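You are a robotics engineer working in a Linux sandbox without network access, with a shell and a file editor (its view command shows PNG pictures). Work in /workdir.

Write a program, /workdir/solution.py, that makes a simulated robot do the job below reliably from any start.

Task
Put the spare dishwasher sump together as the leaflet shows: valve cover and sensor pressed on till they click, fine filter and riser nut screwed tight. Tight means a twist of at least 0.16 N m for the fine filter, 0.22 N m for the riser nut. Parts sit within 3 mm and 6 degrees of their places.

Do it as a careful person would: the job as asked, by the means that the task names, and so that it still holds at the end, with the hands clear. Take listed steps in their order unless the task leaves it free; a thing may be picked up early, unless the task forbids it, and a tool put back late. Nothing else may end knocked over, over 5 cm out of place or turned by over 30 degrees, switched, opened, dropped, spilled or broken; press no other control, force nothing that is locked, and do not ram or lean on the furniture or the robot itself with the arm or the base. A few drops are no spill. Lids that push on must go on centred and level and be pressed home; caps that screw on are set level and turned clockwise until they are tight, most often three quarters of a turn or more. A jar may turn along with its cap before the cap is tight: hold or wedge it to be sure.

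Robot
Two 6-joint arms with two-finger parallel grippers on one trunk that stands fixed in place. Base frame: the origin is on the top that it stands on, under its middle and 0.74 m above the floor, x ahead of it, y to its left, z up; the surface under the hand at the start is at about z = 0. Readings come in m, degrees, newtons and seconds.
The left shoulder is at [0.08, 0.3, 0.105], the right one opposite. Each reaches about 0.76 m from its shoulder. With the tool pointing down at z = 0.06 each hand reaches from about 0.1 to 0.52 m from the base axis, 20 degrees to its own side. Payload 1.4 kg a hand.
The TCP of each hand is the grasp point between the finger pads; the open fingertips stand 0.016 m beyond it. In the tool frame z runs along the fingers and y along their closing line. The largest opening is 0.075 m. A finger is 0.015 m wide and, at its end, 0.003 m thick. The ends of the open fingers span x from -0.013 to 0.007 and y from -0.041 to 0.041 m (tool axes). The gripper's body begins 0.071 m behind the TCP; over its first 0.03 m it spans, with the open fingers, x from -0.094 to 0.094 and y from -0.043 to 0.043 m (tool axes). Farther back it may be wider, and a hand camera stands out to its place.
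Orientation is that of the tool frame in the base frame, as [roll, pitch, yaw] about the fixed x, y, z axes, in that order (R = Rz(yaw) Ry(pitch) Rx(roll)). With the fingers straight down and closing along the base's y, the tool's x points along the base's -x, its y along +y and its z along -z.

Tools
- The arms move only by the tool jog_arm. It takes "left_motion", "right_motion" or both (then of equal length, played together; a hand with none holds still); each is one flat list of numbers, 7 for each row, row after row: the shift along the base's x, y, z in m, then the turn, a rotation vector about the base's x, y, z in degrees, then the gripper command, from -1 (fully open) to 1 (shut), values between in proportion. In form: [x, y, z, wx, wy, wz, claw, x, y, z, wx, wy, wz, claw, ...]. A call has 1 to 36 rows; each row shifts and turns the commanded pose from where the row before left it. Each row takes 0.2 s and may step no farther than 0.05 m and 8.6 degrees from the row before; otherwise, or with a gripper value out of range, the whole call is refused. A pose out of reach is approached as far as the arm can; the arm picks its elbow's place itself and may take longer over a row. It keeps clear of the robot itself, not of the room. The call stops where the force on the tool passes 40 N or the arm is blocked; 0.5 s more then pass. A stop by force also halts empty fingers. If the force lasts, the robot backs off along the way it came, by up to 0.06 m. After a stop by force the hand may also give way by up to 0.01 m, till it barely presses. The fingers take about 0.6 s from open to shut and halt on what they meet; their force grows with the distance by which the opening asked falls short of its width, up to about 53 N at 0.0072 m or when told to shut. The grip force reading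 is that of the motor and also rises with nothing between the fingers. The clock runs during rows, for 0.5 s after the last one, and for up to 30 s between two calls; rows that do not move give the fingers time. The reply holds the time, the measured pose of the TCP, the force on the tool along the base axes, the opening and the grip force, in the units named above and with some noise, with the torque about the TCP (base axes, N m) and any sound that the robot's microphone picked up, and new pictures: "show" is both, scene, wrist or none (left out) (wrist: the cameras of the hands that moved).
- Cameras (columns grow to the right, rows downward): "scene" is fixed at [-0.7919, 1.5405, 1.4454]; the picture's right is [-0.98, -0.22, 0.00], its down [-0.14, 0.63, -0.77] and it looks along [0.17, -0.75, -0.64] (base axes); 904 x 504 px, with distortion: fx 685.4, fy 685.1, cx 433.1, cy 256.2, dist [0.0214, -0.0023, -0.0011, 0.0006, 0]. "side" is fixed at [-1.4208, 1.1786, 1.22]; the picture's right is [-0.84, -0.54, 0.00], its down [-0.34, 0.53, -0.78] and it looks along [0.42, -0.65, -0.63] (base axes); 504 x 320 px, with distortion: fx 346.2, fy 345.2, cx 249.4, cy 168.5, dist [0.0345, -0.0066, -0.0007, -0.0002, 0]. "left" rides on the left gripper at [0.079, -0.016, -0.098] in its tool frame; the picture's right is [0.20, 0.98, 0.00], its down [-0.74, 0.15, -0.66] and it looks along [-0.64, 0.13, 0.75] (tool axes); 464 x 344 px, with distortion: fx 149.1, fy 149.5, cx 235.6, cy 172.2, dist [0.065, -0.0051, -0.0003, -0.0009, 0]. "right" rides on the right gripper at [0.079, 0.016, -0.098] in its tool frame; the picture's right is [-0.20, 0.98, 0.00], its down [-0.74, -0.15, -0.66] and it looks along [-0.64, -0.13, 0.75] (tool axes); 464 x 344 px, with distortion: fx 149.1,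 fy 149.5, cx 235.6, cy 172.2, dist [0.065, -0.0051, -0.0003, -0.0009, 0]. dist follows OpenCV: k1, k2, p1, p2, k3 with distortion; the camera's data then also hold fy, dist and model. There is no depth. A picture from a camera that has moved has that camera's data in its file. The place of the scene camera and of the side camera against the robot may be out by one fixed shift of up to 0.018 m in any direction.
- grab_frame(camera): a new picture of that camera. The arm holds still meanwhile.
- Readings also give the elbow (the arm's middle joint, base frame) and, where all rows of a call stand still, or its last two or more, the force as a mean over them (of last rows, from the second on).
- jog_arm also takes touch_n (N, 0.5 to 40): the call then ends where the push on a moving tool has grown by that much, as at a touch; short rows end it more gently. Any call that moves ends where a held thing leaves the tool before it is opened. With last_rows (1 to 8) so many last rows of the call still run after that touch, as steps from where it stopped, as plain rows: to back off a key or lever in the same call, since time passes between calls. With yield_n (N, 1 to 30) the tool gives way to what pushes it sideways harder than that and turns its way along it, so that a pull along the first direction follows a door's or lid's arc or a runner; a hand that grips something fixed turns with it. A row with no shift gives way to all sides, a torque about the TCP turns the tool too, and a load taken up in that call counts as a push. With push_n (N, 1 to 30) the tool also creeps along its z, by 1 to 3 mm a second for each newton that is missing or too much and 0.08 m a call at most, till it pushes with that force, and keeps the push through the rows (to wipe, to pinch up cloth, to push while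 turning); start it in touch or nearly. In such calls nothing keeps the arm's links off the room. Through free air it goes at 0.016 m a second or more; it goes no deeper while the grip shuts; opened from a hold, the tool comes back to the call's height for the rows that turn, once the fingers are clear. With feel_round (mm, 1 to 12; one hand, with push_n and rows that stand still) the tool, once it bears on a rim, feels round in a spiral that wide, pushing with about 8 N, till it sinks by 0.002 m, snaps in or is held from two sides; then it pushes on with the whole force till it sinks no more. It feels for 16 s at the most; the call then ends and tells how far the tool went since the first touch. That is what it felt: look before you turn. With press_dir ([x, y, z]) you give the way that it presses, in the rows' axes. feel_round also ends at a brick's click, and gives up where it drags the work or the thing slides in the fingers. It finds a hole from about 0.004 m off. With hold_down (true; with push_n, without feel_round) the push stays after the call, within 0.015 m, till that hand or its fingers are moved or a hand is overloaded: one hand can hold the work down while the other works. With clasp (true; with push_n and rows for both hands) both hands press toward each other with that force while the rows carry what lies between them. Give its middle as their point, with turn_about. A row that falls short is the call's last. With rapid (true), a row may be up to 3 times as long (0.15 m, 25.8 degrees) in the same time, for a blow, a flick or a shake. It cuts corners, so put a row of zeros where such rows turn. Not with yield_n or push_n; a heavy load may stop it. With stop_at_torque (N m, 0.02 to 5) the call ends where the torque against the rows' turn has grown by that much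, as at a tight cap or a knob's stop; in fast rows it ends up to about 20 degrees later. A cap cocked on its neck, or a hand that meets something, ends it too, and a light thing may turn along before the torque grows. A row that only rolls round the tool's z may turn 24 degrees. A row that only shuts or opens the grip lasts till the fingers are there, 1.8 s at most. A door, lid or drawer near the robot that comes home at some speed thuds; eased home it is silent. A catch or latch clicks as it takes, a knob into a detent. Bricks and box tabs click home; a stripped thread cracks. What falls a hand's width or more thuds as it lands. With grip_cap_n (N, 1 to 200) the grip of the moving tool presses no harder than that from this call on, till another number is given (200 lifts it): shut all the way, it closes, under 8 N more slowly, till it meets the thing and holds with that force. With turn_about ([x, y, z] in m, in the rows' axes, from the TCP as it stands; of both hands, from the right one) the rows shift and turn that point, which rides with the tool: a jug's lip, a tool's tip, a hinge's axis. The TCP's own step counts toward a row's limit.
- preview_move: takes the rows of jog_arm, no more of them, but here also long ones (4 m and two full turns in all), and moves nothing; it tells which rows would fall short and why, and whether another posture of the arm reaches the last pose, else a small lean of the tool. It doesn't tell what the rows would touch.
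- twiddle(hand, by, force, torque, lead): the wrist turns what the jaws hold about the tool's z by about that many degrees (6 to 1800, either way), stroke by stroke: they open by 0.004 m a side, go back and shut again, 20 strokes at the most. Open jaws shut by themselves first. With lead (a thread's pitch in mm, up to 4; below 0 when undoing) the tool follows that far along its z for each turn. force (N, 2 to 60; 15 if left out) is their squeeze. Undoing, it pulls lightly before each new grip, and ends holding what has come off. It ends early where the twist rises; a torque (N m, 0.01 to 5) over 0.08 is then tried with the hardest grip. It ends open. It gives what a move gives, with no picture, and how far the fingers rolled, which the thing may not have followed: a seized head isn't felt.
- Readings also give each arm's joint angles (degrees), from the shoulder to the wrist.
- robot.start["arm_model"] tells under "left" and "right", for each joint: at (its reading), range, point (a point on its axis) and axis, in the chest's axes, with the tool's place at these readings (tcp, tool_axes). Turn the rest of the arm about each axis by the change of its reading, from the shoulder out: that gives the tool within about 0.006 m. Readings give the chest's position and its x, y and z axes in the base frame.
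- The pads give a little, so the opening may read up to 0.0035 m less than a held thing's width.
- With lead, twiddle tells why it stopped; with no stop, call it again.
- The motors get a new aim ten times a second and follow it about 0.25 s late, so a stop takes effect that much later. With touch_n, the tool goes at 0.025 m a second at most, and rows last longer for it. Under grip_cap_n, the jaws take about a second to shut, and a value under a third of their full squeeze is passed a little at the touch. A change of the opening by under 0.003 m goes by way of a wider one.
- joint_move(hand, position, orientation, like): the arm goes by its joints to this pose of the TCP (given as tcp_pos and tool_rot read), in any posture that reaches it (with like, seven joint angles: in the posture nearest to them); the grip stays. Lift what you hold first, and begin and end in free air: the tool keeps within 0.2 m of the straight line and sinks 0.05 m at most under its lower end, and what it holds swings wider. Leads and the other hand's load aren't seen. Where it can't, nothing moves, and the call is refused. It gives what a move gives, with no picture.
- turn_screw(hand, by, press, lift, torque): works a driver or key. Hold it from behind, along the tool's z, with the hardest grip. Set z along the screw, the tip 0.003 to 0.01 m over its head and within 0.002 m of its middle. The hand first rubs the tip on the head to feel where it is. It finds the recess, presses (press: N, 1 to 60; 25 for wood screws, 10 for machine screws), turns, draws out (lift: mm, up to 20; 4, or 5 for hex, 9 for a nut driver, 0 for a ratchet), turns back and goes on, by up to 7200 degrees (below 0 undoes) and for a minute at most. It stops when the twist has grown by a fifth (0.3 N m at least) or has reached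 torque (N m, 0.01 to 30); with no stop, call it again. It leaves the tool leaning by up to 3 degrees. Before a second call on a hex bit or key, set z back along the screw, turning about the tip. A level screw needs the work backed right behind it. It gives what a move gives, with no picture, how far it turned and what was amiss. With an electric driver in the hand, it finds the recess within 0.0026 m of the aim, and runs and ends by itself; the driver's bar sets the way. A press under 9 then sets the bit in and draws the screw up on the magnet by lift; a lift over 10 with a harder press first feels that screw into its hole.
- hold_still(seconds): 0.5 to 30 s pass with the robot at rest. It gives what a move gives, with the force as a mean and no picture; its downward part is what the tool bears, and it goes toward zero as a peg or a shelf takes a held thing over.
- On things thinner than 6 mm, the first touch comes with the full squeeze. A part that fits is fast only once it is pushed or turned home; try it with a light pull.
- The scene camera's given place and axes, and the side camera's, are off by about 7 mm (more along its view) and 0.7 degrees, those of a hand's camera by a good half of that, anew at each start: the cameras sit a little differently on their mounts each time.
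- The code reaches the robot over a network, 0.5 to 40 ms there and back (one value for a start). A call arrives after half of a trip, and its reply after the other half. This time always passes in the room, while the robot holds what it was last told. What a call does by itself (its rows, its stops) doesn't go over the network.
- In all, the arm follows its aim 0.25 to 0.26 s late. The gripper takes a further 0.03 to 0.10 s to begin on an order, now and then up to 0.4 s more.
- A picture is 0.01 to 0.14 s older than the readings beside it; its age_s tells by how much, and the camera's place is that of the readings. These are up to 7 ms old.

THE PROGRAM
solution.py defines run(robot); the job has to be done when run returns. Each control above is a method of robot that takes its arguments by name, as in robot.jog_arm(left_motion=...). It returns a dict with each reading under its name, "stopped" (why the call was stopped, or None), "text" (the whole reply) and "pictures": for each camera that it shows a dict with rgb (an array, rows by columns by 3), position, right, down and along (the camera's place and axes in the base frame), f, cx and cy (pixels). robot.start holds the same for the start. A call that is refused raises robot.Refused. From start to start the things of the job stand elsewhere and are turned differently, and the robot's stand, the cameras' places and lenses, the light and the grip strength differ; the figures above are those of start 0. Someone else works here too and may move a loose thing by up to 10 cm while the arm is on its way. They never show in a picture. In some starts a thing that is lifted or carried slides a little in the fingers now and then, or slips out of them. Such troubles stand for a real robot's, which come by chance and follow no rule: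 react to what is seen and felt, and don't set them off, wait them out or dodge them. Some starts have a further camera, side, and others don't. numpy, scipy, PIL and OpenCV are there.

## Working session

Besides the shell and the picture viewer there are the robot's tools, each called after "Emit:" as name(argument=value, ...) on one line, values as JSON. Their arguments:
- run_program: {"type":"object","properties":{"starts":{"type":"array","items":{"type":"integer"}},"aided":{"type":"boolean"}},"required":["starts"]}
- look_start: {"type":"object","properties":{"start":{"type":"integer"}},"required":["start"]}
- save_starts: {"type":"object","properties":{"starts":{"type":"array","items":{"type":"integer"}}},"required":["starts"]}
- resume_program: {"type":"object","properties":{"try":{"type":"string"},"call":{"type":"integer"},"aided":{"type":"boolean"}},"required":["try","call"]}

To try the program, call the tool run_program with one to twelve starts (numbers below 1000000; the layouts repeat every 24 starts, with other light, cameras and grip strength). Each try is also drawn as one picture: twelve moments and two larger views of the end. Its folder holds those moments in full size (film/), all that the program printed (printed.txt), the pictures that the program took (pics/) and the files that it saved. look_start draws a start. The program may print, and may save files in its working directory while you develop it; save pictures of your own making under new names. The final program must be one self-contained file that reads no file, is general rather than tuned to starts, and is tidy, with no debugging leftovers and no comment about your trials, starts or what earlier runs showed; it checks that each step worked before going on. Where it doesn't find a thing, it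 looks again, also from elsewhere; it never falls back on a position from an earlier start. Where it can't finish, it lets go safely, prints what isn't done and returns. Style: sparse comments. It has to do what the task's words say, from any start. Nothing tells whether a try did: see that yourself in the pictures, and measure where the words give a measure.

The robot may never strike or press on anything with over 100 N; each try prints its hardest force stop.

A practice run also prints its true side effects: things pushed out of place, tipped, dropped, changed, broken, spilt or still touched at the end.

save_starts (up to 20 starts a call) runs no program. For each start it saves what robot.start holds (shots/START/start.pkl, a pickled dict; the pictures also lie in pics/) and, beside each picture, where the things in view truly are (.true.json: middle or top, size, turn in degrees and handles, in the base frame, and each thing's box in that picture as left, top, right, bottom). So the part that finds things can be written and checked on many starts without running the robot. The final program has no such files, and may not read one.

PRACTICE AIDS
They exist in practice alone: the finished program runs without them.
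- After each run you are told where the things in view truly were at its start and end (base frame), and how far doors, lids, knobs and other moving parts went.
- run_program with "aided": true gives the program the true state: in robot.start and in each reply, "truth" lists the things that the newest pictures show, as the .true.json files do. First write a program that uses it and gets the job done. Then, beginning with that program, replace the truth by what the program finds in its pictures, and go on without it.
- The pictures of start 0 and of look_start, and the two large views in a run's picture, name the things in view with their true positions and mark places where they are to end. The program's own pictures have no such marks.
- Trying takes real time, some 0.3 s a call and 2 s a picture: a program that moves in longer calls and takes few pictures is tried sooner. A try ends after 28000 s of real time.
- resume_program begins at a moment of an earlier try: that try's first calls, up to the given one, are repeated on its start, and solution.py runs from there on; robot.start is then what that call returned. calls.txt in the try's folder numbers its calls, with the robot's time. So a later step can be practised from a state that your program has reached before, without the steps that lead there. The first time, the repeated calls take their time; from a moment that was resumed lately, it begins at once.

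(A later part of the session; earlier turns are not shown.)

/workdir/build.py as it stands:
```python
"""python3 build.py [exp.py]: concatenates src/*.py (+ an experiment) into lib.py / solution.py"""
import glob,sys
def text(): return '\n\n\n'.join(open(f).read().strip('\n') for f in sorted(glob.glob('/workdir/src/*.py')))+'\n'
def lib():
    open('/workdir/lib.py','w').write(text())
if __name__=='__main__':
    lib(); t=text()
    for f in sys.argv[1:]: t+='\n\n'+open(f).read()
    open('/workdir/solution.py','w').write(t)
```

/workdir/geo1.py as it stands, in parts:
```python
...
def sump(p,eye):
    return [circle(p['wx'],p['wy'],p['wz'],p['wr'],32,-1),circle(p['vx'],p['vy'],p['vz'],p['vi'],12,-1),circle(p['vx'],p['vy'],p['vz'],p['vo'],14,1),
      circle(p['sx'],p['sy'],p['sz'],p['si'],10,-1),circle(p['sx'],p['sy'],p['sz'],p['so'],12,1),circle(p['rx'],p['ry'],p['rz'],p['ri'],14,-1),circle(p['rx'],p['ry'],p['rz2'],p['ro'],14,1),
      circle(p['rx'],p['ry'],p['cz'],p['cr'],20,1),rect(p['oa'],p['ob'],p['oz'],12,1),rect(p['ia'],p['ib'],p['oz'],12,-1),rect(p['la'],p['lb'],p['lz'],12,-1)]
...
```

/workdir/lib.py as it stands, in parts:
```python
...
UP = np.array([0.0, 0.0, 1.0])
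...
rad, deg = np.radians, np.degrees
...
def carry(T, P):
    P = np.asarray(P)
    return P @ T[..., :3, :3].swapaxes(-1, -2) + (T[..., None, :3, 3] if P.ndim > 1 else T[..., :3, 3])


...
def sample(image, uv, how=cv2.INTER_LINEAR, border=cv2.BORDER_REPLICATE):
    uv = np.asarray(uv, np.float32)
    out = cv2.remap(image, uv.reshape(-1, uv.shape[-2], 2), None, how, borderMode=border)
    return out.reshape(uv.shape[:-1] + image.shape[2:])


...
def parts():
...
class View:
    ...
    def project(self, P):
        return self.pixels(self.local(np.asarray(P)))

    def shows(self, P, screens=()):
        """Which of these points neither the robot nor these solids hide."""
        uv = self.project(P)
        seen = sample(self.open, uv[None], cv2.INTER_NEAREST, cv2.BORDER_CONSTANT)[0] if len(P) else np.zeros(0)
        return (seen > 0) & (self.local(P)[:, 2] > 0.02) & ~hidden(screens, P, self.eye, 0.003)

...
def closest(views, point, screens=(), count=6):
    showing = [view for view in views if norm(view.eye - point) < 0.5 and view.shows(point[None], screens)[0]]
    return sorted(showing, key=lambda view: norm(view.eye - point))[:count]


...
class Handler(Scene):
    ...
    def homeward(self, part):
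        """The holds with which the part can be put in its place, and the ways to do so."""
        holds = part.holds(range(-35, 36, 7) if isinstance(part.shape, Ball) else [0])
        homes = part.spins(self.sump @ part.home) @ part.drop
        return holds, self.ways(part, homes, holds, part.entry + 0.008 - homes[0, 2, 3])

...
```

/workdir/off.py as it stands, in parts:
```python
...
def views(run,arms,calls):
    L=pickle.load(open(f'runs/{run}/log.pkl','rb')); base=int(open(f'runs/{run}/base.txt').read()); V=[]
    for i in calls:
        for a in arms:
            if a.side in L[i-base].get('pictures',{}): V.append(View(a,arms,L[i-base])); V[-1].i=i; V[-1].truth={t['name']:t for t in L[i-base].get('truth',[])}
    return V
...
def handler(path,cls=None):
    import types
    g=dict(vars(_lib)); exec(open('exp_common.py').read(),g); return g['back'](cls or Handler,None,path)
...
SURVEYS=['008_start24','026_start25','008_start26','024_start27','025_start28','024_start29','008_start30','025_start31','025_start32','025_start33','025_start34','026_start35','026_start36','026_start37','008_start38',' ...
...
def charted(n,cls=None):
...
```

```bash
cd /workdir && cat src/30_calibrate.py off.py t50.py t30.py t22.py sm.sh n.sh; ls runs | tail -30; df -h . | tail -1
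```

```text
def grain(view, grid, step):
    """The bench top's wood grain as this view shows it from above, and where it shows."""
    uv = view.project(grid)
    seen = sample(view.wood, uv, cv2.INTER_NEAREST, cv2.BORDER_CONSTANT) & (view.pixel_size(grid) < 0.0045)
    seen = seen.astype(np.float32)
    shade = sample(view.light, uv, cv2.INTER_CUBIC) * seen
    fine, coarse = (blur(shade, s / step) / (blur(seen, s / step) + 1e-4) for s in (0.0012, 0.005))
    return (fine - coarse) * seen, seen


def best_shift(patch, window):
    """Where the patch lies in the window, from its middle, and how firmly in each direction."""
    score = cv2.matchTemplate(window, patch, cv2.TM_CCOEFF_NORMED)
    at = np.array(np.unravel_index(score.argmax(), score.shape))
    if score.max() < 0.6 or at.min() == 0 or at.max() == len(score) - 1:
        return None
    n = score[at[0] - 1:at[0] + 2, at[1] - 1:at[1] + 2]
    mixed = (n[0, 2] + n[2, 0] - n[2, 2] - n[0, 0]) / 4
    curve = np.array([[2 * n[1, 1] - n[2, 1] - n[0, 1], mixed], [mixed, 2 * n[1, 1] - n[1, 2] - n[1, 0]]])
    firm, ways = np.linalg.eigh(curve)
    if firm[0] < 1e-4:
        return None
    rest = np.linalg.solve(curve, [n[2, 1] - n[0, 1], n[1, 2] - n[1, 0]]) / 2
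    if np.abs(rest).max() > 1.2:
        return None
    return at - len(score) // 2 + rest, (ways * np.sqrt(firm / max(1 - n[1, 1], 0.05))).T


def match_grain(views, step, half, reach):
    grid = lattice(*BENCH, step)
    h, r = int(half / step), int(np.ceil(reach / step))
    maps, whole = [], []
    for view in views:
        texture, seen = grain(view, grid, step)
        maps.append(np.pad(texture, h + r))
        whole.append(cv2.blur(seen, (2 * h + 1, 2 * h + 1))[::h, ::h] > 0.93)
    matches = []
    for i, view in enumerate(views):
        others = sorted(set(range(len(views))) - {i}, key=lambda j: -(whole[i] & whole[j]).sum())
        for j in others[:4] + others[4:30:3]:
            cells = np.argwhere(whole[i] & whole[j]) * h
            for a, b in cells[::len(cells) // 40 + 1]:
                found = best_shift(maps[i][a + r:a + r + 2 * h + 1, b + r:b + r + 2 * h + 1],
                                   maps[j][a:a + 2 * (h + r) + 1, b:b + 2 * (h + r) + 1])
                if found:
                    there = grid[a, b] + np.r_[found[0] * step, 0]
                    matches.append(((i, j), (view.local(grid[a, b]), views[j].local(there)), found[1] / step))
    if len(matches) < 100:
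        raise Trouble("the bench top shows too little to calibrate the arms")
    return [np.array(column) for column in zip(*matches)]


def adjust(arms, views, pairs, rays, firmness):
    """Fits the arms' errors so that all views agree on where the grain lies."""
    n, size = len(views), len(Linkage.SPREAD)
    spread = np.concatenate([Linkage.SPREAD] * len(arms) + [np.repeat([0.0004, 0.0012], 3)] * n)
    rows = np.broadcast_to(np.arange(2 * len(pairs)).reshape(-1, 1, 2, 1), (len(pairs), 2, 2, 6))
    columns = np.broadcast_to(pairs[..., None, None] * 6 + np.arange(6), rows.shape)
    heights = np.array([view.eye[2] for view in views])[pairs].mean(1)
    for tolerance in np.maximum(0.3, 18 * 0.5 ** np.arange(11)):
        poses = np.array([view.pose for view in views])[pairs]
        ways, eyes = np.einsum("nkij,nkj->nki", poses[..., :3, :3], rays), poses[..., :3, 3]
        sight = -ways * eyes[..., 2:] / ways[..., 2:]
        # measured against the cameras' height, or shrinking the world would fit best
        firm = firmness * (heights / eyes[..., 2].mean(1))[:, None, None]
        miss = np.einsum("nij,nj->ni", firm, -np.diff(eyes + sight, axis=1)[:, 0, :2])
        onto = firm[:, None] @ (np.eye(3)[:2] - (ways[..., :2] / ways[..., 2:])[..., None] * UP)
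        J = np.concatenate([onto, -onto @ skew(sight)], -1) * np.array([1, -1])[:, None, None]
        J[..., 2] -= (miss / eyes[..., 2].sum(1, keepdims=True))[:, None]
        weight = 0.6 / np.sqrt(tolerance ** 2 + (miss ** 2).sum(1))
        J = csr_matrix(((J * weight[:, None, None, None]).ravel(), (rows.ravel(), columns.ravel())),
                       (2 * len(pairs), 6 * n))
        effect = np.c_[np.zeros((6 * n, size * len(arms))), np.eye(6 * n)]
        for k, view in enumerate(views):
            first = size * arms.index(view.arm)
            effect[6 * k:6 * k + 6, first:first + size] = view.arm.sensitivity(view.q)
        state = np.concatenate([arm.errors for arm in arms] + [view.slop for view in views])
        state -= np.linalg.solve(effect.T @ (J.T @ J).toarray() @ effect + np.diag(spread ** -2),
                                 effect.T @ (J.T @ (miss * weight[:, None]).ravel()) + state / spread ** 2)
        for k, arm in enumerate(arms):
            arm.errors = state[size * k:size * (k + 1)]
        for view, slop in zip(views, state[size * len(arms):].reshape(n, 6)):
            view.slop = slop
            view.update()
    return np.median(norm(miss, axis=1))


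def calibrate(arms, views, rough):
    for stage in ((0.002, 0.024, 0.04), (0.0015, 0.018, 0.008), (0.0012, 0.016, 0.004))[0 if rough else 1:]:
        miss = adjust(arms, views, *match_grain(views, *stage))
    return miss
import build; build.lib()
from lib import *
import lib as _lib; _lib.note=_lib.tru=_lib.slid=lambda *a: None
import pickle,sys,time,glob,json,os
np.set_printoptions(precision=4,suppress=True,linewidth=170)
def loadlog(run,upto=999):
    L=pickle.load(open(f'runs/{run}/log.pkl','rb')); arms=[Linkage(L[0],h) for h in ('left','right')]; V=[]
    for i,r in enumerate(L[:upto+1]):
        for a in arms:
            if a.side in r.get('pictures',{}): V.append(View(a,arms,r)); V[-1].i=i
    return L,arms,V
def report(arms,V):
    for a in arms:
        t=a.errors; print(a.side[0],'dq',deg(t[:6]).round(1),'base',(1000*t[6:9]).round(1),deg(t[9:12]).round(2),'sag',deg(t[12:15]).round(2),'mount',(1000*t[15:18]).round(1),deg(t[18:]).round(2))
    d=np.array([v.slop for v in V]); print('  slop',(1000*d[:,:3].std(0)).round(2),deg(d[:,3:].std(0)).round(3))
def crop(v,P,half,px=480,gamma=0.75,img=None):
    P=np.array(P,float); d=P-v.eye; L=norm(d); z=d/L; x=np.cross(z,UP)
    if norm(x)<0.15: x=-v.pose[:3,0]; x=x-z*(x@z)
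    x/=norm(x); y=np.cross(z,x); s=(np.arange(px)-px/2+0.5)/px*2*half
    uv=v.project(P+s[None,:,None]*x+s[:,None,None]*y)
    im=sample(v.colours if img is None else img,uv,cv2.INTER_CUBIC,cv2.BORDER_CONSTANT).clip(0,255)
    eye=v.eye.copy()
    f=lambda Q: (lambda w:(np.stack([w@x,w@y],-1)/(w@z)[...,None]*L/(2*half)*px+px/2-0.5))(np.asarray(Q)-eye)
    return np.ascontiguousarray((255*(im[...,::-1]/255.)**gamma).astype(np.uint8)),f
def dots(im,uv,col=(0,0,255),r=1.2):
    for q in np.reshape(uv,(-1,2)):
        if np.abs(q).max()<5000: cv2.circle(im,tuple((q*16).astype(int)),int(r*16),col,-1,cv2.LINE_AA,4)
def label(im,t): cv2.putText(im,str(t),(2,13),0,0.45,(0,0,255),1); return im
def tile(ims,cols,out='v/a.png'):
    ims=list(ims)
    while len(ims)%cols: ims.append(np.zeros_like(ims[0]))
    cv2.imwrite(out,np.vstack([np.hstack(ims[i:i+cols]) for i in range(0,len(ims),cols)]))
def truth(L,upto=None):
    D={}
    for r in L[:upto]:
        for t in r.get('truth',[]): D[t['name']]=t
    return D
def cal(run):
    f=f'runs/{run}/cal.pkl'; L,arms,V=loadlog(run)
    if not os.path.exists(f):
        calibrate(arms,V[:20],True)
        for v in V: v.update()
        calibrate(arms,V[:40],False); pickle.dump(([a.errors for a in arms],[v.slop for v in V]),open(f,'wb'))
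    E,S=pickle.load(open(f,'rb'))
    for a,e in zip(arms,E): a.errors=e
    for v,s in zip(V,S): v.slop=s; v.update()
    return L,arms,V
def scene(run):
    L,arms,V=cal(run)
    class R: start=L[0]
    S=Scene(R)
    for a,b in zip(S.arms,arms): a.errors=b.errors; a.note(L[-1])
    S.views=V; return L,S
def stored(n):
    S=pickle.load(open(f'runs/008_start{n}/scene.pkl','rb')); S.__class__=Handler; P=parts()
    for a,b in zip(P,S.parts): a.pose=b.pose
    S.parts=P; S.plate=P[4]; return S
def film(run,calls,point,half=0.04,px=260,cols=6,state=None):
    """crops of the hand pictures of these calls round a point (sump frame mm, or 'tcp')"""
    L=pickle.load(open(f'runs/{run}/log.pkl','rb')); st=state or sorted(glob.glob(f'runs/{run}/state_*.pkl'))[0]; d=pickle.load(open(st,'rb')); arms=[]
    for x in d['arms']: a=Arm.__new__(Arm); a.__dict__.update(x); arms.append(a)
    base=int(open(f'runs/{run}/base.txt').read()) if os.path.exists(f'runs/{run}/base.txt') else 0; ims=[]; V=[]
    for i,r in enumerate(L):
        if i+base in calls:
            for a in arms:
                if a.side in r.get('pictures',{}):
                    v=View(a,arms,r); v.i=i+base; V.append(v); P=carry(v.hand,[0,0,0.01]) if point=='tcp' else carry(d['sump'],np.array(point)/1000); ims.append(label(crop(v,P,half,px)[0],i+base))
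    if ims: tile(ims,min(cols,len(ims)))
    return L,V,d
def state(run,n):
    d=pickle.load(open(f'runs/{run}/state_{n}.pkl','rb')); arms=[]
    for x in d['arms']: a=Arm.__new__(Arm); a.__dict__.update(x); arms.append(a)
    return d,arms
def views(run,arms,calls):
    L=pickle.load(open(f'runs/{run}/log.pkl','rb')); base=int(open(f'runs/{run}/base.txt').read()); V=[]
    for i in calls:
        for a in arms:
            if a.side in L[i-base].get('pictures',{}): V.append(View(a,arms,L[i-base])); V[-1].i=i; V[-1].truth={t['name']:t for t in L[i-base].get('truth',[])}
    return V
def overlay(v,items,P,half=0.03,px=500):
    im,f=crop(v,P,half,px)
    for (shape,pose,*scr),col in zip(items,[(0,255,0),(255,0,0),(0,255,255),(255,0,255)]*3):
        dots(im,f(visible_edges(shape,pose,v,scr[0] if scr else ())[1][:,:3]),col)
    return label(im,v.i)
def handler(path,cls=None):
    import types
    g=dict(vars(_lib)); exec(open('exp_common.py').read(),g); return g['back'](cls or Handler,None,path)
class Replay:
    """answers with the logged replies"""
    class Refused(Exception): pass
    def __init__(s,run): s.L=pickle.load(open(f'runs/{run}/log.pkl','rb')); s.start=s.L[0]; s.i=0
    def jog_arm(s,**k): s.i+=1; return s.L[s.i]
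def plan_view(S,extra=(),out='v/a.png',z=0.01,lo=(-0.15,-0.75),hi=(0.7,0.75),step=0.0012,views=None):
    grid=lattice(lo,hi,step,z); im=top_view(views or S.views,grid)[0].clip(0,255).astype(np.uint8)[...,::-1].copy()
    for sol,col in ((S.walls,(255,0,255)),(S.cloths,(0,255,255)),(S.things()+S.furniture,(0,255,0))):
        m=np.zeros(grid.shape[:2],bool)
        for h in (0.002,0.013,0.03): m|=gap(sol,grid*[1,1,0]+UP*h)<0
        im[m&~morphed(m,-1)]=col
    for P,r in extra:
        for p,rr in zip(P,r): cv2.circle(im,(int((p[1]-lo[1])/step),int((p[0]-lo[0])/step)),max(1,int(rr/step)),(255,255,0),1)
    im=np.ascontiguousarray(im[::-1,::-1]); cv2.imwrite(out,im); return im
SURVEYS=['008_start24','026_start25','008_start26','024_start27','025_start28','024_start29','008_start30','025_start31','025_start32','025_start33','025_start34','026_start35','026_start36','026_start37','008_start38','026_start39','026_start40','008_start41']+['026_start%d'%n for n in range(42,48)]
def surv(run,cls=None):
    """the scene of a run's survey, calibrated, with sump roughly known; S.truth"""
    f=f'runs/{run}/surv.pkl'
    if not os.path.exists(f):
        L=pickle.load(open(f'runs/{run}/log.pkl','rb')); st=sorted(int(s.split('_')[-1][:-4]) for s in glob.glob(f'runs/{run}/state_*.pkl'))
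        L=L[:st[0]+1] if st and not run.startswith('008') else L
        class R: start=L[0]
        S=Scene(R); S.views=[View(a,S.arms,r) for r in L for a in S.arms if a.side in r.get('pictures',{})]
        c=f'runs/{run}/cal.pkl'
        if not os.path.exists(c):
            calibrate(S.arms,S.views[:20],True); [v.update() for v in S.views]; calibrate(S.arms,S.views,False); pickle.dump(([a.errors for a in S.arms],[v.slop for v in S.views]),open(c,'wb'))
        E,sl=pickle.load(open(c,'rb'))
        for a,e in zip(S.arms,E): a.errors=e
        for v,s in zip(S.views,sl): v.slop=s; v.update()
        sump=fit(SUMP,search(SUMP,S.views[:20]),S.views[4:20],ON_TABLE).pose
        pickle.dump((L,E,sl,sump),open(f,'wb'))
    L,E,sl,sump=pickle.load(open(f,'rb'))
    class R: start=L[0]
    S=(cls or Job)(R); S.views=[]
    for a,e in zip(S.arms,E): a.errors=e; a.note(L[-1])
    for i,r in enumerate(L):
        for a in S.arms:
            if a.side in r.get('pictures',{}): S.views.append(View(a,S.arms,r)); S.views[-1].i=i
    for v,s in zip(S.views,sl): v.slop=s; v.update()
    S.sump=sump; S.truth=truth(L); S.first={}
    for r in L[::-1]:
        for t in r.get('truth',[]): S.first[t['name']]=t
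    return S
def charted(n,cls=None):
    run=SURVEYS[n]; S=surv(run,cls); P,S.sump,T,H=pickle.load(open(f'runs/{run}/chart.pkl','rb'))
    for p,x in zip(S.parts,P): p.pose=x
    S.trays={t:x for (p,t),x in zip(TRAYS,T)}
    def make(x): o=Heap.__new__(Heap); o.__dict__.update(x); return o
    S.walls,S.cloths=[make(H[0])],[make(h) for h in H[1:]]; S.shift=(np.array(S.truth['spare sump unit']['centre'])-carry(S.sump,[0.0155,0,0.041]))*[1,1,0]
    S.where=lambda p: np.array(S.truth[p.name]['centre'])-S.shift
    return S
from off import *
from scipy.optimize import least_squares
np.set_printoptions(precision=1)
blue=0.7*np.array([-1,0,1])
def mk(rb=18.5,ch=2.5,cw=2.5,fz=31,fr=25.2,ft=33.5,a=16,b=3.5,top=49.9):
    lines=[oblong(a,b,z,ANY,spacing=4) for z in (ft+0.1,top+0.1)]+[edges_along([(i*a,j*b,ft+1),(i*a,j*b,top)],4,ANY) for i in (-1,1) for j in (-1,1)]
    return Turned([(rb-cw,0,ch),(rb,ch,fz),(fr,fz,ft)],blue,lines,[Solid((-a,a),(-b,b),(ft,top))])
sh=mk(); ims=[]
for run,st,a,b,tilt in (('028_start52',434,435,480,80),('029_start72',366,367,409,180)):
    S=handler(f'runs/{run}/state_{st}.pkl',Job); V=views(run,S.arms,range(a,b)); p=S.parts[7]
    P={'028_start52':[0.104,0.131,0.0],'029_start72':[0.208,0.012,0]}[run]; W=closest(V,np.array(P)+0.025*UP,count=6)
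    bare=copy(sh); bare.lines=sh.lines[:0]; bare.solids=sh.solids[:3]
    F=[fit(bare,p.laid(np.array(P),yaw,tipped(tilt)),W,[0.006,0.006,0.001,0.03,0.03,0.3*(tilt<170)],(8,5,3,2,1.5)) for yaw in rad(range(0,360 if tilt<170 else 1,20))]
    print([round(f.share,2) for f in F]); f=max(F,key=lambda f:f.merit)
    G=[fit(sh,f.pose@flat((0,0,0),s),W,[0.0005]*3+[0.01]*3,(1.5,)) for s in rad(range(0,180,6))]; print([round(f.share,2) for f in G]); f=max(G,key=lambda f:f.merit)
    ims+=[overlay(v,[(sh,f.pose)],carry(f.pose,UP*0.025),0.04,330) for v in W[:4]]
tile(ims,4)
from off import *
import lib; np.set_printoptions(precision=0)
class Done(Exception): pass
def pick(s,part,way,slide=np.zeros(3)): s.got=(way,slide); raise Done
Job.pick=pick
for n in map(int,sys.argv[1:]):
    S=charted(n); out=[]
    for p in S.parts:
        if p.pose is None: out.append(p.name.split()[1][:4]+':none'); continue
        t0=time.time(); cov=S.covered(p); plan=None if cov else S.plan(p); nm=p.name.split()[1][:4]
        if plan is None:
            try: S.extract(p)
            except Done: w,sl=S.got; out.append(f"{nm}:{'COV' if cov else 'EXTR'}({w.arm.side[0]} c{w.cost:.1f} o{1000*w.opening:.0f} yaw{deg(hand_yaw(w.hand)):.0f} p{deg(np.arcsin(w.hand[2,0])):.0f} {1000*sl[:2]} {time.time()-t0:.0f}s)")
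            except Trouble as e: out.append(f'{nm}:IMPOSSIBLE')
        else: out.append(f"{nm}:{plan[0].arm.side[0]}{'' if plan[2] else '+'}{price(plan):.1f}")
        p.pose,p.done=S.sump@p.home,True
    print(n,*out,flush=True)
from off import *
np.set_printoptions(precision=0)
runs=[SURVEYS[int(a)] for a in sys.argv[1:]] or SURVEYS
for run in runs:
    S=surv(run); t0=time.time(); S.chart(S.views); out=[]
    shift=np.array(S.truth['spare sump unit']['centre'])-carry(S.sump,[0.0155,0,0.041])
    for p in S.parts:
        t=S.truth.get(p.name); n=p.name.split()[1][:4]
        if t and norm(np.array(t['centre'])-S.first[p.name]['centre'])>0.005: n+='(moved)'
        if p.pose is None: out.append(n+':NONE'); continue
        if t is None: out.append(n+':?'); continue
        d=1000*(np.array(t['centre'])-p.middle-shift*[1,1,0]); bad=norm(d[:2])>9 or abs(d[2])>2.5 or abs(t.get('tilt',0)-p.tilt)>10 and n[:4]!='ball'
        if bad or 'moved' in n or t.get('tilt',0)>20 and n[:4]!='ball': out.append(f"{n}:{'BAD' if bad else ''}{d} tilt {p.tilt:.0f}/{t.get('tilt')}")
    print(int(run[-2:])%24,run,len(S.views),'%.0fs'%(time.time()-t0),'trays',[T is not None for T in S.trays.values()].count(True),*out,flush=True)
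    pickle.dump(([p.pose for p in S.parts],S.sump,list(S.trays.values()),[h.__dict__ for h in S.walls+S.cloths]),open(f'runs/{run}/chart.pkl','wb'))
#!/bin/bash
# sm.sh [prefix] : events of all runs with this prefix (default: last)
p=${1:-$(ls runs | tail -1 | cut -c1-3)}
for r in runs/${p}_*; do echo "== $r"; grep -a "TROUBLE\|STOP\|END\|find" $r/notes.txt | sed 's/  */ /g; s/np.float64//g; s/array//g' | cut -c1-${W:-170}; done
#!/bin/bash
# n.sh [run] : notes of a run (default: last)
r=${1:-$(ls runs | tail -1)}; sed "s/'size': \[[^]]*\], //; s/'centre': //; s/np.float64//g; s/  */ /g" runs/$r/notes.txt | cut -c1-${W:-220}
026_start36
026_start37
026_start39
026_start40
026_start42
026_start43
026_start44
026_start45
026_start46
026_start47
027_start50
027_start52
027_start54
027_start55
027_start57
027_start62
028_start52
028_start54
028_start58
028_start65
028_start68
028_start74
029_start72
029_start73
029_start75
029_start77
029_start80
029_start83
029_start84
029_start85
/dev/vda        252G  6.5G   75G   9% /
```

```bash
cd /workdir && cat > t51.py <<'E'
from off import *
np.set_printoptions(precision=2)
runs=SURVEYS[:1]+[r.split('/')[-1] for r in sorted(glob.glob('runs/02[789]_*'))]
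for run in runs[1:]:
    st=sorted(int(s.split('_')[-1][:-4]) for s in glob.glob(f'runs/{run}/state_*.pkl'))[0]
    S=handler(f'runs/{run}/state_{st}.pkl',Job); V=views(run,S.arms,range(0,st+1)); out=[]
    for a in S.arms:
        W=[v for v in V if v.arm is a]
        w=np.median([[np.median(t[(v.wood>0)&(v.open>0)]) for t in (*v.tints,v.light)] for v in W],0)
        f=S.parts[6]; vals=[]
        for v in closest(W,f.middle+0.03*UP):
            t=np.linspace(0,6.28,24); P=carry(f.pose,np.c_[0.0235*np.cos(t),0.0235*np.sin(t),0*t+0.0675]); uv=v.project(P)[v.shows(P)]
            if len(uv): vals.append([np.median(sample(x,uv[None])) for x in (*v.tints,v.light)])
        out+=[a.side[0],w,np.median(vals,0) if vals else None]
    print(run,*out,flush=True)
E
python3 t51.py
```

```text
027_start50 l [0.4 0.4 4.4] [-0.  -0.   5.3] r [0.5 0.4 4.4] [0.  0.  5.3]
027_start52 l [0.5 0.4 4.5] [0.1 0.  5.3] r [0.4 0.3 4.5] [-0.  -0.   5.5]Traceback (most recent call last):
  File "/workdir/t51.py", line 11, in <module>
    for v in closest(W,f.middle+0.03*UP):
                       ^^^^^^^^
  File "/workdir/lib.py", line 443, in middle
    return carry(self.pose, UP * self.shape.height / 2)
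  File "/workdir/lib.py", line 73, in carry
    return P @ T[..., :3, :3].swapaxes(-1, -2) + (T[..., None, :3, 3] if P.ndim > 1 else T[..., :3, 3])
               ~^^^^^^^^^^^^^
TypeError: 'NoneType' object is not subscriptable
```

```bash
cd /workdir && cat > t52.py <<'E'
from off import *
np.set_printoptions(precision=1)
for n in range(24):
    S=charted(n); out=[]
    for p in S.parts:
        holds,homes=S.homeward(p); o=[]
        for a in S.arms:
            w=min([w for w in homes if w.arm is a],key=lambda w:w.cost)
            if w.cost<np.inf: o.append('%s%.0f'%(a.side[0],deg(a.limits[3,1]-w.q[3])))
        out.append(p.name.split()[1][:4]+':'+'/'.join(o)); p.pose,p.done=S.sump@p.home,True
    print(n,(1000*S.sump[:2,3]).round(),*out,flush=True)
E
python3 t52.py
```

```text
0 [305. 155.] seal:l39/r29 ball:l31/r26 sens:l24/r10 cove:l25 plat:l21 nut:l18 filt:l20 stra:l16
1 [244. 202.] seal:l36/r29 ball:l28/r23 sens:l24/r8 cove:l24 plat:l19 nut:l18 filt:l19 stra:l14
2 [271. 151.] seal:l43/r30 ball:l36/r26 sens:l31/r11 cove:l32 plat:l26 nut:l24 filt:l26 stra:l22
3 [286. 154.] seal:l38/r30 ball:l31/r23 sens:l25/r11 cove:l26 plat:l21 nut:l19 filt:l20 stra:l17
4 [279. 189.] seal:l36/r27 ball:l28/r23 sens:l22/r9 cove:l23 plat:l18 nut:l16 filt:l17 stra:l14
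5 [281. 157.] seal:l46/r31 ball:l37/r16 sens:l32/r12 cove:l33/r5 plat:l27 nut:l25 filt:l27 stra:l23
6 [ 281. -204.] seal:r34 ball:l29/r26 sens:r22 cove:r23 plat:r19 nut:r16 filt:r17 stra:r14
7 [306. 153.] seal:l40/r29 ball:l32/r26 sens:l25/r10 cove:l27 plat:l21 nut:l19 filt:l21 stra:l18
8 [290. 157.] seal:l42/r30 ball:l34/r26 sens:l27/r11 cove:l29/r4 plat:l23 nut:l21 filt:l23 stra:l19
9 [329. 192.] seal:l40/r23 ball:l32/r17 sens:l25 cove:l26 plat:l22 nut:l19 filt:l21 stra:l18
10 [284.  13.] seal:l35/r40 ball:l26/r26 sens:l17/r22 cove:l22/r22 plat:l13/r19 nut:l11/r16 filt:l19/r12 stra:l13
11 [331. 190.] seal:l39/r24 ball:l30/r18 sens:l24 cove:l24 plat:l20 nut:l16 filt:l19 stra:l16
12 [329. 187.] seal:l39/r25 ball:l31/r21 sens:l24/r7 cove:l26 plat:l22 nut:l18 filt:l20 stra:l17
13 [284. 165.] seal:l42/r33 ball:l33/r17 sens:l27/r13 cove:l29/r6 plat:l23 nut:l21 filt:l23 stra:l19
14 [306. 166.] seal:l39/r28 ball:l32/r23 sens:l25/r7 cove:l27 plat:l22 nut:l19 filt:l21 stra:l18
15 [298. 162.] seal:l36/r31 ball:l28/r17 sens:l21/r12 cove:l22/r6 plat:l18 nut:l15 filt:l17 stra:l14
16 [337. 190.] seal:l37/r22 ball:l31/r24 sens:l24 cove:l25 plat:l22 nut:l18 filt:l21 stra:l17
17 [ 301. -128.] seal:l20/r39 ball:l24/r31 sens:r25 cove:r25 plat:r24 nut:r19 filt:l6/r18 stra:r14
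18 [284. 154.] seal:l40/r34 ball:l32/r20 sens:l26/r14 cove:l27/r8 plat:l22 nut:l19/r3 filt:l21 stra:l18
19 [321. 196.] seal:l39/r24 ball:l31/r18 sens:l24/r4 cove:l26 plat:l21 nut:l18 filt:l20 stra:l17
20 [298. 159.] seal:l39/r31 ball:l32/r26 sens:l26/r12 cove:l27/r5 plat:l22 nut:l19 filt:l22 stra:l18
21 [308. 126.] seal:l41/r33 ball:l31/r21 sens:l24/r15 cove:l27/r8 plat:l21 nut:l18 filt:l22 stra:l18
22 [317. 185.] seal:l41/r21 ball:l33/r16 sens:l27 cove:l28 plat:l23 nut:l21 filt:l22 stra:l19
23 [309. 197.] seal:l42/r22 ball:l34/r16 sens:l28 cove:l29 plat:l25 nut:l22 filt:l24 stra:l20
```

```bash
cd /workdir && sed -i 's/f=S.parts\[6\]; vals=\[\]/f=S.parts[6]; vals=[]; np.set_printoptions(precision=2)/; s/for v in closest(W,f.middle+0.03\*UP):/for v in closest(W,f.middle+0.03*UP) if f.pose is not None else []:/' t51.py && python3 t51.py
```

```text
027_start50 l [0.45 0.38 4.44] [-0.01 -0.    5.27] r [0.5  0.4  4.36] [0.03 0.01 5.32]
027_start52 l [0.52 0.39 4.45] [0.08 0.03 5.28] r [0.44 0.34 4.55] [-0.   -0.01  5.46]
027_start54 l [0.46 0.39 4.66] None r [0.41 0.31 4.67] None
027_start55 l [0.39 0.27 4.57] [-0.01 -0.04  5.27] r [0.42 0.29 4.69] [ 0.   -0.01  5.43]
027_start57 l [0.45 0.38 4.37] [-0.01  0.    5.3 ] r [0.46 0.4  4.32] [0.   0.01 5.15]
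027_start62 l [0.46 0.32 4.65] [ 0.   -0.01  5.48] r [0.43 0.31 4.51] [-0.01 -0.02  5.49]
028_start52 l [0.51 0.39 4.45] [0.08 0.03 5.28] r [0.44 0.34 4.54] [-0.   -0.02  5.46]
028_start54 l [0.46 0.39 4.66] None r [0.41 0.3  4.65] [-0.01 -0.04  5.48]
028_start58 l [0.47 0.34 4.38] [ 0.03 -0.01  5.23] r [0.44 0.31 4.36] [-0.03 -0.05  5.16]
028_start65 l [0.51 0.35 4.41] None r [0.43 0.3  4.35] [-0.03 -0.05  5.39]
028_start68 l [0.39 0.34 4.58] [-0.01 -0.01  5.26] r [0.41 0.4  4.42] [-0.    0.03  5.27]
028_start74 l [0.39 0.28 4.49] [-0.02 -0.04  5.33] r [0.39 0.32 4.42] [-0.02 -0.01  5.4 ]
029_start72 l [0.47 0.42 4.6 ] None r [0.45 0.44 4.46] [-0.01  0.04  5.26]
029_start73 l [0.37 0.24 4.29] [-0.11 -0.11  5.4 ] r [0.48 0.33 4.18] [-0.01 -0.05  5.22]
029_start75 l [0.45 0.42 4.27] [-0.01  0.01  5.13] r [0.46 0.45 4.38] [0.   0.03 5.4 ]
029_start77 l [0.43 0.31 4.68] [0.03 0.   5.33] r [0.35 0.24 4.65] [-0.06 -0.04  5.52]
029_start80 l [0.46 0.34 4.43] [0.05 0.08 4.73] r [0.46 0.34 4.37] [0.2  0.18 4.61]
029_start83 l [0.41 0.35 4.65] [-0.    0.02  5.51] r [0.37 0.31 4.64] [-0.03 -0.02  5.55]
029_start84 l [0.45 0.33 4.5 ] [ 0.   -0.02  5.38] r [0.53 0.38 4.39] [0.07 0.03 5.28]
029_start85 l [0.39 0.31 4.46] [-0.04 -0.04  5.4 ] r [0.41 0.33 4.29] [-0.03 -0.03  5.39]
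```

```bash
cd /workdir && cat > t51.py <<'E'
from off import *
runs=[r.split('/')[-1] for r in sorted(glob.glob('runs/02[789]_*'))]
def grey(v):
    t=np.dstack(v.tints); m=(norm(t,axis=-1)<0.28)&(v.light>4)&(v.light<5.4); return np.median(t[m],0),m.mean()
R=[]
for run in runs:
    st=sorted(int(s.split('_')[-1][:-4]) for s in glob.glob(f'runs/{run}/state_*.pkl'))[0]
    S=handler(f'runs/{run}/state_{st}.pkl',Job); V=views(run,S.arms,range(0,st+1)); out=[]; np.set_printoptions(precision=2)
    for a in S.arms:
        W=[v for v in V if v.arm is a]
        f=S.parts[6]; vals=[]
        for v in closest(W,f.middle+0.03*UP) if f.pose is not None else []:
            t=np.linspace(0,6.28,24); P=carry(f.pose,np.c_[0.0235*np.cos(t),0.0235*np.sin(t),0*t+0.0675]); uv=v.project(P)[v.shows(P)]
            if len(uv): vals.append([np.median(sample(x,uv[None])) for x in v.tints])
        out+=[a.side[0],grey(W[0])[0],round(grey(W[0])[1],2),np.median([grey(v)[0] for v in W],0),np.median(vals,0) if vals else None]
    print(run,*out,flush=True)
E
python3 t51.py
```

```text
027_start50 l [-0.    0.02] 0.5 [0.   0.02] [-0.01 -0.  ] r [0.03 0.02] 0.44 [0.04 0.03] [0.03 0.01]
027_start52 l [0.09 0.06] 0.58 [0.09 0.06] [0.08 0.03] r [0.04 0.03] 0.48 [0.04 0.03] [-0.   -0.01]
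027_start54 l [0.05 0.05] 0.48 [0.05 0.05] None r [ 0.01 -0.03] 0.25 [ 0.02 -0.01] None
027_start55 l [-0.   -0.02] 0.57 [ 0.   -0.02] [-0.01 -0.04] r [ 0.02 -0.01] 0.42 [ 0.03 -0.01] [ 0.   -0.01]
027_start57 l [0.   0.03] 0.52 [0.   0.03] [-0.01  0.  ] r [0.   0.04] 0.41 [0.01 0.04] [0.   0.01]
027_start62 l [ 0.01 -0.03] 0.41 [ 0.02 -0.02] [ 0.   -0.01] r [-0.01 -0.03] 0.44 [-0.   -0.03] [-0.01 -0.02]
028_start52 l [0.09 0.06] 0.58 [0.09 0.06] [0.08 0.03] r [0.04 0.03] 0.48 [0.04 0.03] [-0.   -0.02]
028_start54 l [0.05 0.05] 0.48 [0.05 0.05] None r [ 0.01 -0.03] 0.25 [ 0.02 -0.01] [-0.01 -0.04]
028_start58 l [ 0.02 -0.  ] 0.47 [ 0.02 -0.  ] [ 0.03 -0.01] r [-0.   -0.02] 0.47 [-0.   -0.02] [-0.03 -0.05]
028_start65 l [ 0.04 -0.  ] 0.52 [ 0.04 -0.  ] None r [-0.04 -0.05] 0.24 [-0.02 -0.03] [-0.03 -0.05]
028_start68 l [-0.01  0.01] 0.44 [-0.    0.01] [-0.01 -0.01] r [-0.01  0.04] 0.51 [-0.    0.04] [-0.    0.03]
028_start74 l [-0.03 -0.03] 0.54 [-0.02 -0.03] [-0.02 -0.04] r [-0.04 -0.01] 0.5 [-0.03 -0.01] [-0.02 -0.01]
029_start72 l [0.05 0.07] 0.5 [0.05 0.07] None r [0.02 0.08] 0.44 [0.02 0.08] [-0.01  0.04]
029_start73 l [-0.09 -0.1 ] 0.37 [-0.08 -0.1 ] [-0.11 -0.11] r [-0.01 -0.03] 0.39 [ 0.   -0.03] [-0.01 -0.05]
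029_start75 l [0.   0.05] 0.49 [-0.01  0.04] [-0.01  0.01] r [-0.    0.07] 0.42 [0.   0.07] [0.   0.03]
029_start77 l [0.04 0.01] 0.54 [0.05 0.02] [0.03 0.  ] r [-0.03 -0.04] 0.57 [-0.04 -0.05] [-0.06 -0.04]
029_start80 l [ 0.02 -0.  ] 0.6 [ 0.01 -0.  ] [0.05 0.08] r [ 0.01 -0.01] 0.36 [ 0.02 -0.  ] [0.2  0.18]
029_start83 l [0.01 0.05] 0.53 [0.02 0.05] [-0.    0.02] r [-0.02 -0.  ] 0.48 [-0.02 -0.  ] [-0.03 -0.02]
029_start84 l [ 0.01 -0.01] 0.64 [0.03 0.  ] [ 0.   -0.02] r [0.09 0.05] 0.43 [0.09 0.05] [0.07 0.03]
029_start85 l [-0.04 -0.03] 0.55 [-0.04 -0.03] [-0.04 -0.04] r [-0.03 -0.02] 0.52 [-0.03 -0.02] [-0.03 -0.03]
```

```bash
cd /workdir && cat ed.py && grep -a "spot fine\|find\|TROUBLE\|hover fine" runs/029_start80/notes.txt | sed 's/  */ /g' | cut -c1-150 | head -30; grep -a "spot fine" runs/029_start7[2357]/notes.txt runs/029_start8[345]/notes.txt runs/028*/notes.txt | sed 's/  */ /g' | cut -c1-150 | head -70
```

```text
def sub(f,*pairs):
    f='/workdir/src/'+f if '/' not in f else f; s=open(f).read()
    for a,b in zip(pairs[::2],pairs[1::2]):
        assert s.count(a)==1,(f,a,s.count(a)); s=s.replace(a,b)
    open(f,'w').write(s)
47 spot fine filter 0 [107. 366. 0.] 0.2 0.28 0.05209
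47 spot fine filter 0 [ 317. -129. 4.] 0.42 0.62 0.9999
47 spot fine filter 0 [ 233. -453. 0.] 0.12 0.34 -0.01251
47 spot fine filter 0 [278. -42. 4.] 0.53 0.55 0.9999
288 hover fine filter 0.9 [-1.2 -1.4 -0.2 0.3 -0.4 0. ]
runs/029_start72/notes.txt:48 spot fine filter 0 [ 299. -264. 0.] 0.88 0.98 1
runs/029_start73/notes.txt:48 spot fine filter 0 [ 407. -165. 0.] 0.95 0.9 0.9999
runs/029_start73/notes.txt:334 spot fine filter 0 [404. 147. 0.] 0.39 0.6 0.002479
runs/029_start73/notes.txt:334 spot fine filter 0 [116. 231. 0.] 0.22 0.51 0.02196
runs/029_start73/notes.txt:334 spot fine filter 0 [ 5. 225. 0.] 0.35 0.48 0.0389
runs/029_start73/notes.txt:334 spot fine filter 0 [404. 57. 0.] 0.41 0.28 -0.008567
runs/029_start73/notes.txt:334 spot fine filter 0.01 [392. 150. 10.] 0.28 0.54 0.01147
runs/029_start73/notes.txt:334 spot fine filter 0.01 [ 17. 228. 10.] 0.4 0.36 0.01991
runs/029_start73/notes.txt:334 spot fine filter 0.01 [122. 234. 10.] 0.21 0.49 0.04317
runs/029_start73/notes.txt:334 spot fine filter 0.01 [392. 66. 10.] 0.33 0.31 -0.005285
runs/029_start73/notes.txt:334 spot fine filter 0.006 [398. 147. 6.] 0.41 0.46 -0.9284
runs/029_start73/notes.txt:334 spot fine filter 0.006 [ 14. 225. 6.] 0.53 0.53 0.8722
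runs/029_start73/notes.txt:334 spot fine filter 0.025 [ 35. 225. 25.] 0.42 0.43 0.003616
runs/029_start73/notes.txt:334 spot fine filter 0.025 [371. 153. 25.] 0.38 0.38 0.01966
runs/029_start73/notes.txt:334 spot fine filter 0.025 [380. 264. 25.] 0.37 0.71 0.01562
runs/029_start73/notes.txt:334 spot fine filter 0.025 [374. 81. 25.] 0.4 0.38 -0.01736
runs/029_start73/notes.txt:366 spot fine filter 0 [ 35. 225. 0.] 0.17 0.7 -0.02816
runs/029_start73/notes.txt:366 spot fine filter 0 [104. 216. 0.] 0.13 0.61 0.005087
runs/029_start73/notes.txt:366 spot fine filter 0 [ 17. 381. 0.] 0.62 0.89 -0.04402
runs/029_start73/notes.txt:374 spot fine filter 0 [ 47. 387. 0.] 0.15 0.7 -0.996
runs/029_start73/notes.txt:374 spot fine filter 0 [401. 546. 0.] 0.36 0.02 -0.004801
runs/029_start73/notes.txt:374 spot fine filter 0 [467. 480. 0.] 0.34 0.03 -0.01407
runs/029_start73/notes.txt:374 spot fine filter 0 [158. 585. 0.] 0.47 0.02 -0.005149
runs/029_start73/notes.txt:374 spot fine filter 0.01 [ 44. 387. 10.] 0.04 0.5 -0.9996
runs/029_start73/notes.txt:374 spot fine filter 0.01 [440. 474. 10.] 0.29 0.32 -0.002365
runs/029_start73/notes.txt:374 spot fine filter 0.01 [383. 534. 10.] 0.36 0 0.01111
runs/029_start73/notes.txt:374 spot fine filter 0.01 [146. 570. 10.] 0.47 0 -0.9993
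runs/029_start73/notes.txt:374 spot fine filter 0.006 [ 47. 387. 6.] 0.21 0.69 -0.9059
runs/029_start73/notes.txt:374 spot fine filter 0.006 [389. 540. 6.] 0.39 0.18 -0.6292
runs/029_start73/notes.txt:374 spot fine filter 0.025 [341. 513. 29.] 0.37 0.06 -0.006821
runs/029_start73/notes.txt:374 spot fine filter 0.025 [ 44. 390. 25.] 0.13 0.54 -0.0215
runs/029_start73/notes.txt:374 spot fine filter 0.025 [401. 465. 25.] 0.24 0.11 -0.002752
runs/029_start73/notes.txt:374 spot fine filter 0.025 [128. 546. 25.] 0.51 0 0.03113
runs/029_start73/notes.txt:402 spot fine filter 0 [ 434. -189. 0.] 0.31 0.11 -0.9999
runs/029_start73/notes.txt:402 spot fine filter 0 [ 59. 384. 0.] 0.09 0.73 -0.9997
runs/029_start73/notes.txt:402 spot fine filter 0 [473. 588. 0.] 0.14 0.46 -0.02621
runs/029_start73/notes.txt:402 spot fine filter 0 [ 566. -102. 0.] 0.32 0.43 0.03124
runs/029_start73/notes.txt:402 spot fine filter 0.01 [ 548. -102. 10.] 0.25 0.55 0.02361
runs/029_start73/notes.txt:402 spot fine filter 0.01 [ 422. -177. 10.] 0.24 0.25 0.009617
runs/029_start73/notes.txt:402 spot fine filter 0.01 [464. 579. 10.] 0.09 0.62 0.008577
runs/029_start73/notes.txt:402 spot fine filter 0.01 [131. 246. 10.] 0.38 0.33 -0.006605
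runs/029_start73/notes.txt:402 spot fine filter 0.006 [ 554. -102. 6.] 0.35 0.33 -0.8606
runs/029_start73/notes.txt:402 spot fine filter 0.006 [ 428. -180. 6.] 0.28 0.44 -0.4705
runs/029_start73/notes.txt:402 spot fine filter 0.025 [521. -99. 25.] 0.17 0.53 0.01349
runs/029_start73/notes.txt:402 spot fine filter 0.025 [ 272. -234. 25.] 0.41 0.28 -0.0345
runs/029_start73/notes.txt:402 spot fine filter 0.025 [ 62. 384. 25.] 0.14 0.59 -0.9991
runs/029_start73/notes.txt:402 spot fine filter 0.025 [452. 567. 25.] 0.15 0.46 -0.01129
runs/029_start73/notes.txt:416 spot fine filter 0 [101. 180. 0.] 0 0 1
runs/029_start73/notes.txt:416 spot fine filter 0 [413. 306. 0.] 0.34 0.55 0.001807
runs/029_start73/notes.txt:416 spot fine filter 0 [413. 336. 0.] 0.29 0.48 -0.06595
runs/029_start73/notes.txt:416 spot fine filter 0 [ 452. -132. 0.] 0.42 0.02 -0.02471
runs/029_start73/notes.txt:416 spot fine filter 0.01 [134. 246. 10.] 0.46 0.34 -0.03278
runs/029_start73/notes.txt:416 spot fine filter 0.01 [401. 297. 10.] 0.39 0.57 0.02911
runs/029_start73/notes.txt:416 spot fine filter 0.01 [107. 174. 10.] 0 0 1
runs/029_start73/notes.txt:416 spot fine filter 0.01 [155. 348. 14.] 0.16 0.46 0.01022
runs/029_start73/notes.txt:416 spot fine filter 0.006 [128. 246. 6.] 0.46 0.48 -0.4571
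runs/029_start73/notes.txt:416 spot fine filter 0.006 [104. 177. 6.] 0 0 0.9063
runs/029_start73/notes.txt:416 spot fine filter 0.025 [386. 294. 25.] 0.29 0.35 0.01938
runs/029_start73/notes.txt:416 spot fine filter 0.025 [155. 330. 25.] 0.33 0.5 -0.01018
runs/029_start73/notes.txt:416 spot fine filter 0.025 [428. 96. 25.] 0.42 0.98 -0.01413
runs/029_start73/notes.txt:416 spot fine filter 0.025 [149. 252. 25.] 0.36 0.09 -0.9995
runs/029_start73/notes.txt:446 spot fine filter 0 [470. 588. 0.] 0.17 0.44 -0.0008853
runs/029_start73/notes.txt:446 spot fine filter 0 [ 98. 180. 0.] 0 0 1
runs/029_start73/notes.txt:446 spot fine filter 0 [ 20. 378. 0.] 0.57 0.48 -0.04879
runs/029_start73/notes.txt:457 spot fine filter 0 [ 56. 384. 0.] 0.22 0.7 -1
runs/029_start73/notes.txt:457 spot fine filter 0.01 [ 56. 387. 10.] 0.3 0.72 -0.9993
runs/029_start73/notes.txt:457 spot fine filter 0.01 [ 59. 369. 10.] 0.47 0.96 -0.01368
runs/029_start73/notes.txt:457 spot fine filter 0.006 [ 56. 387. 6.] 0.38 0.77 -0.9131
runs/029_start73/notes.txt:457 spot fine filter 0.025 [ 53. 390. 25.] 0.04 0.64 -0.9994
runs/029_start73/notes.txt:457 spot fine filter 0.025 [ 62. 366. 25.] 0.39 0.95 -1
```

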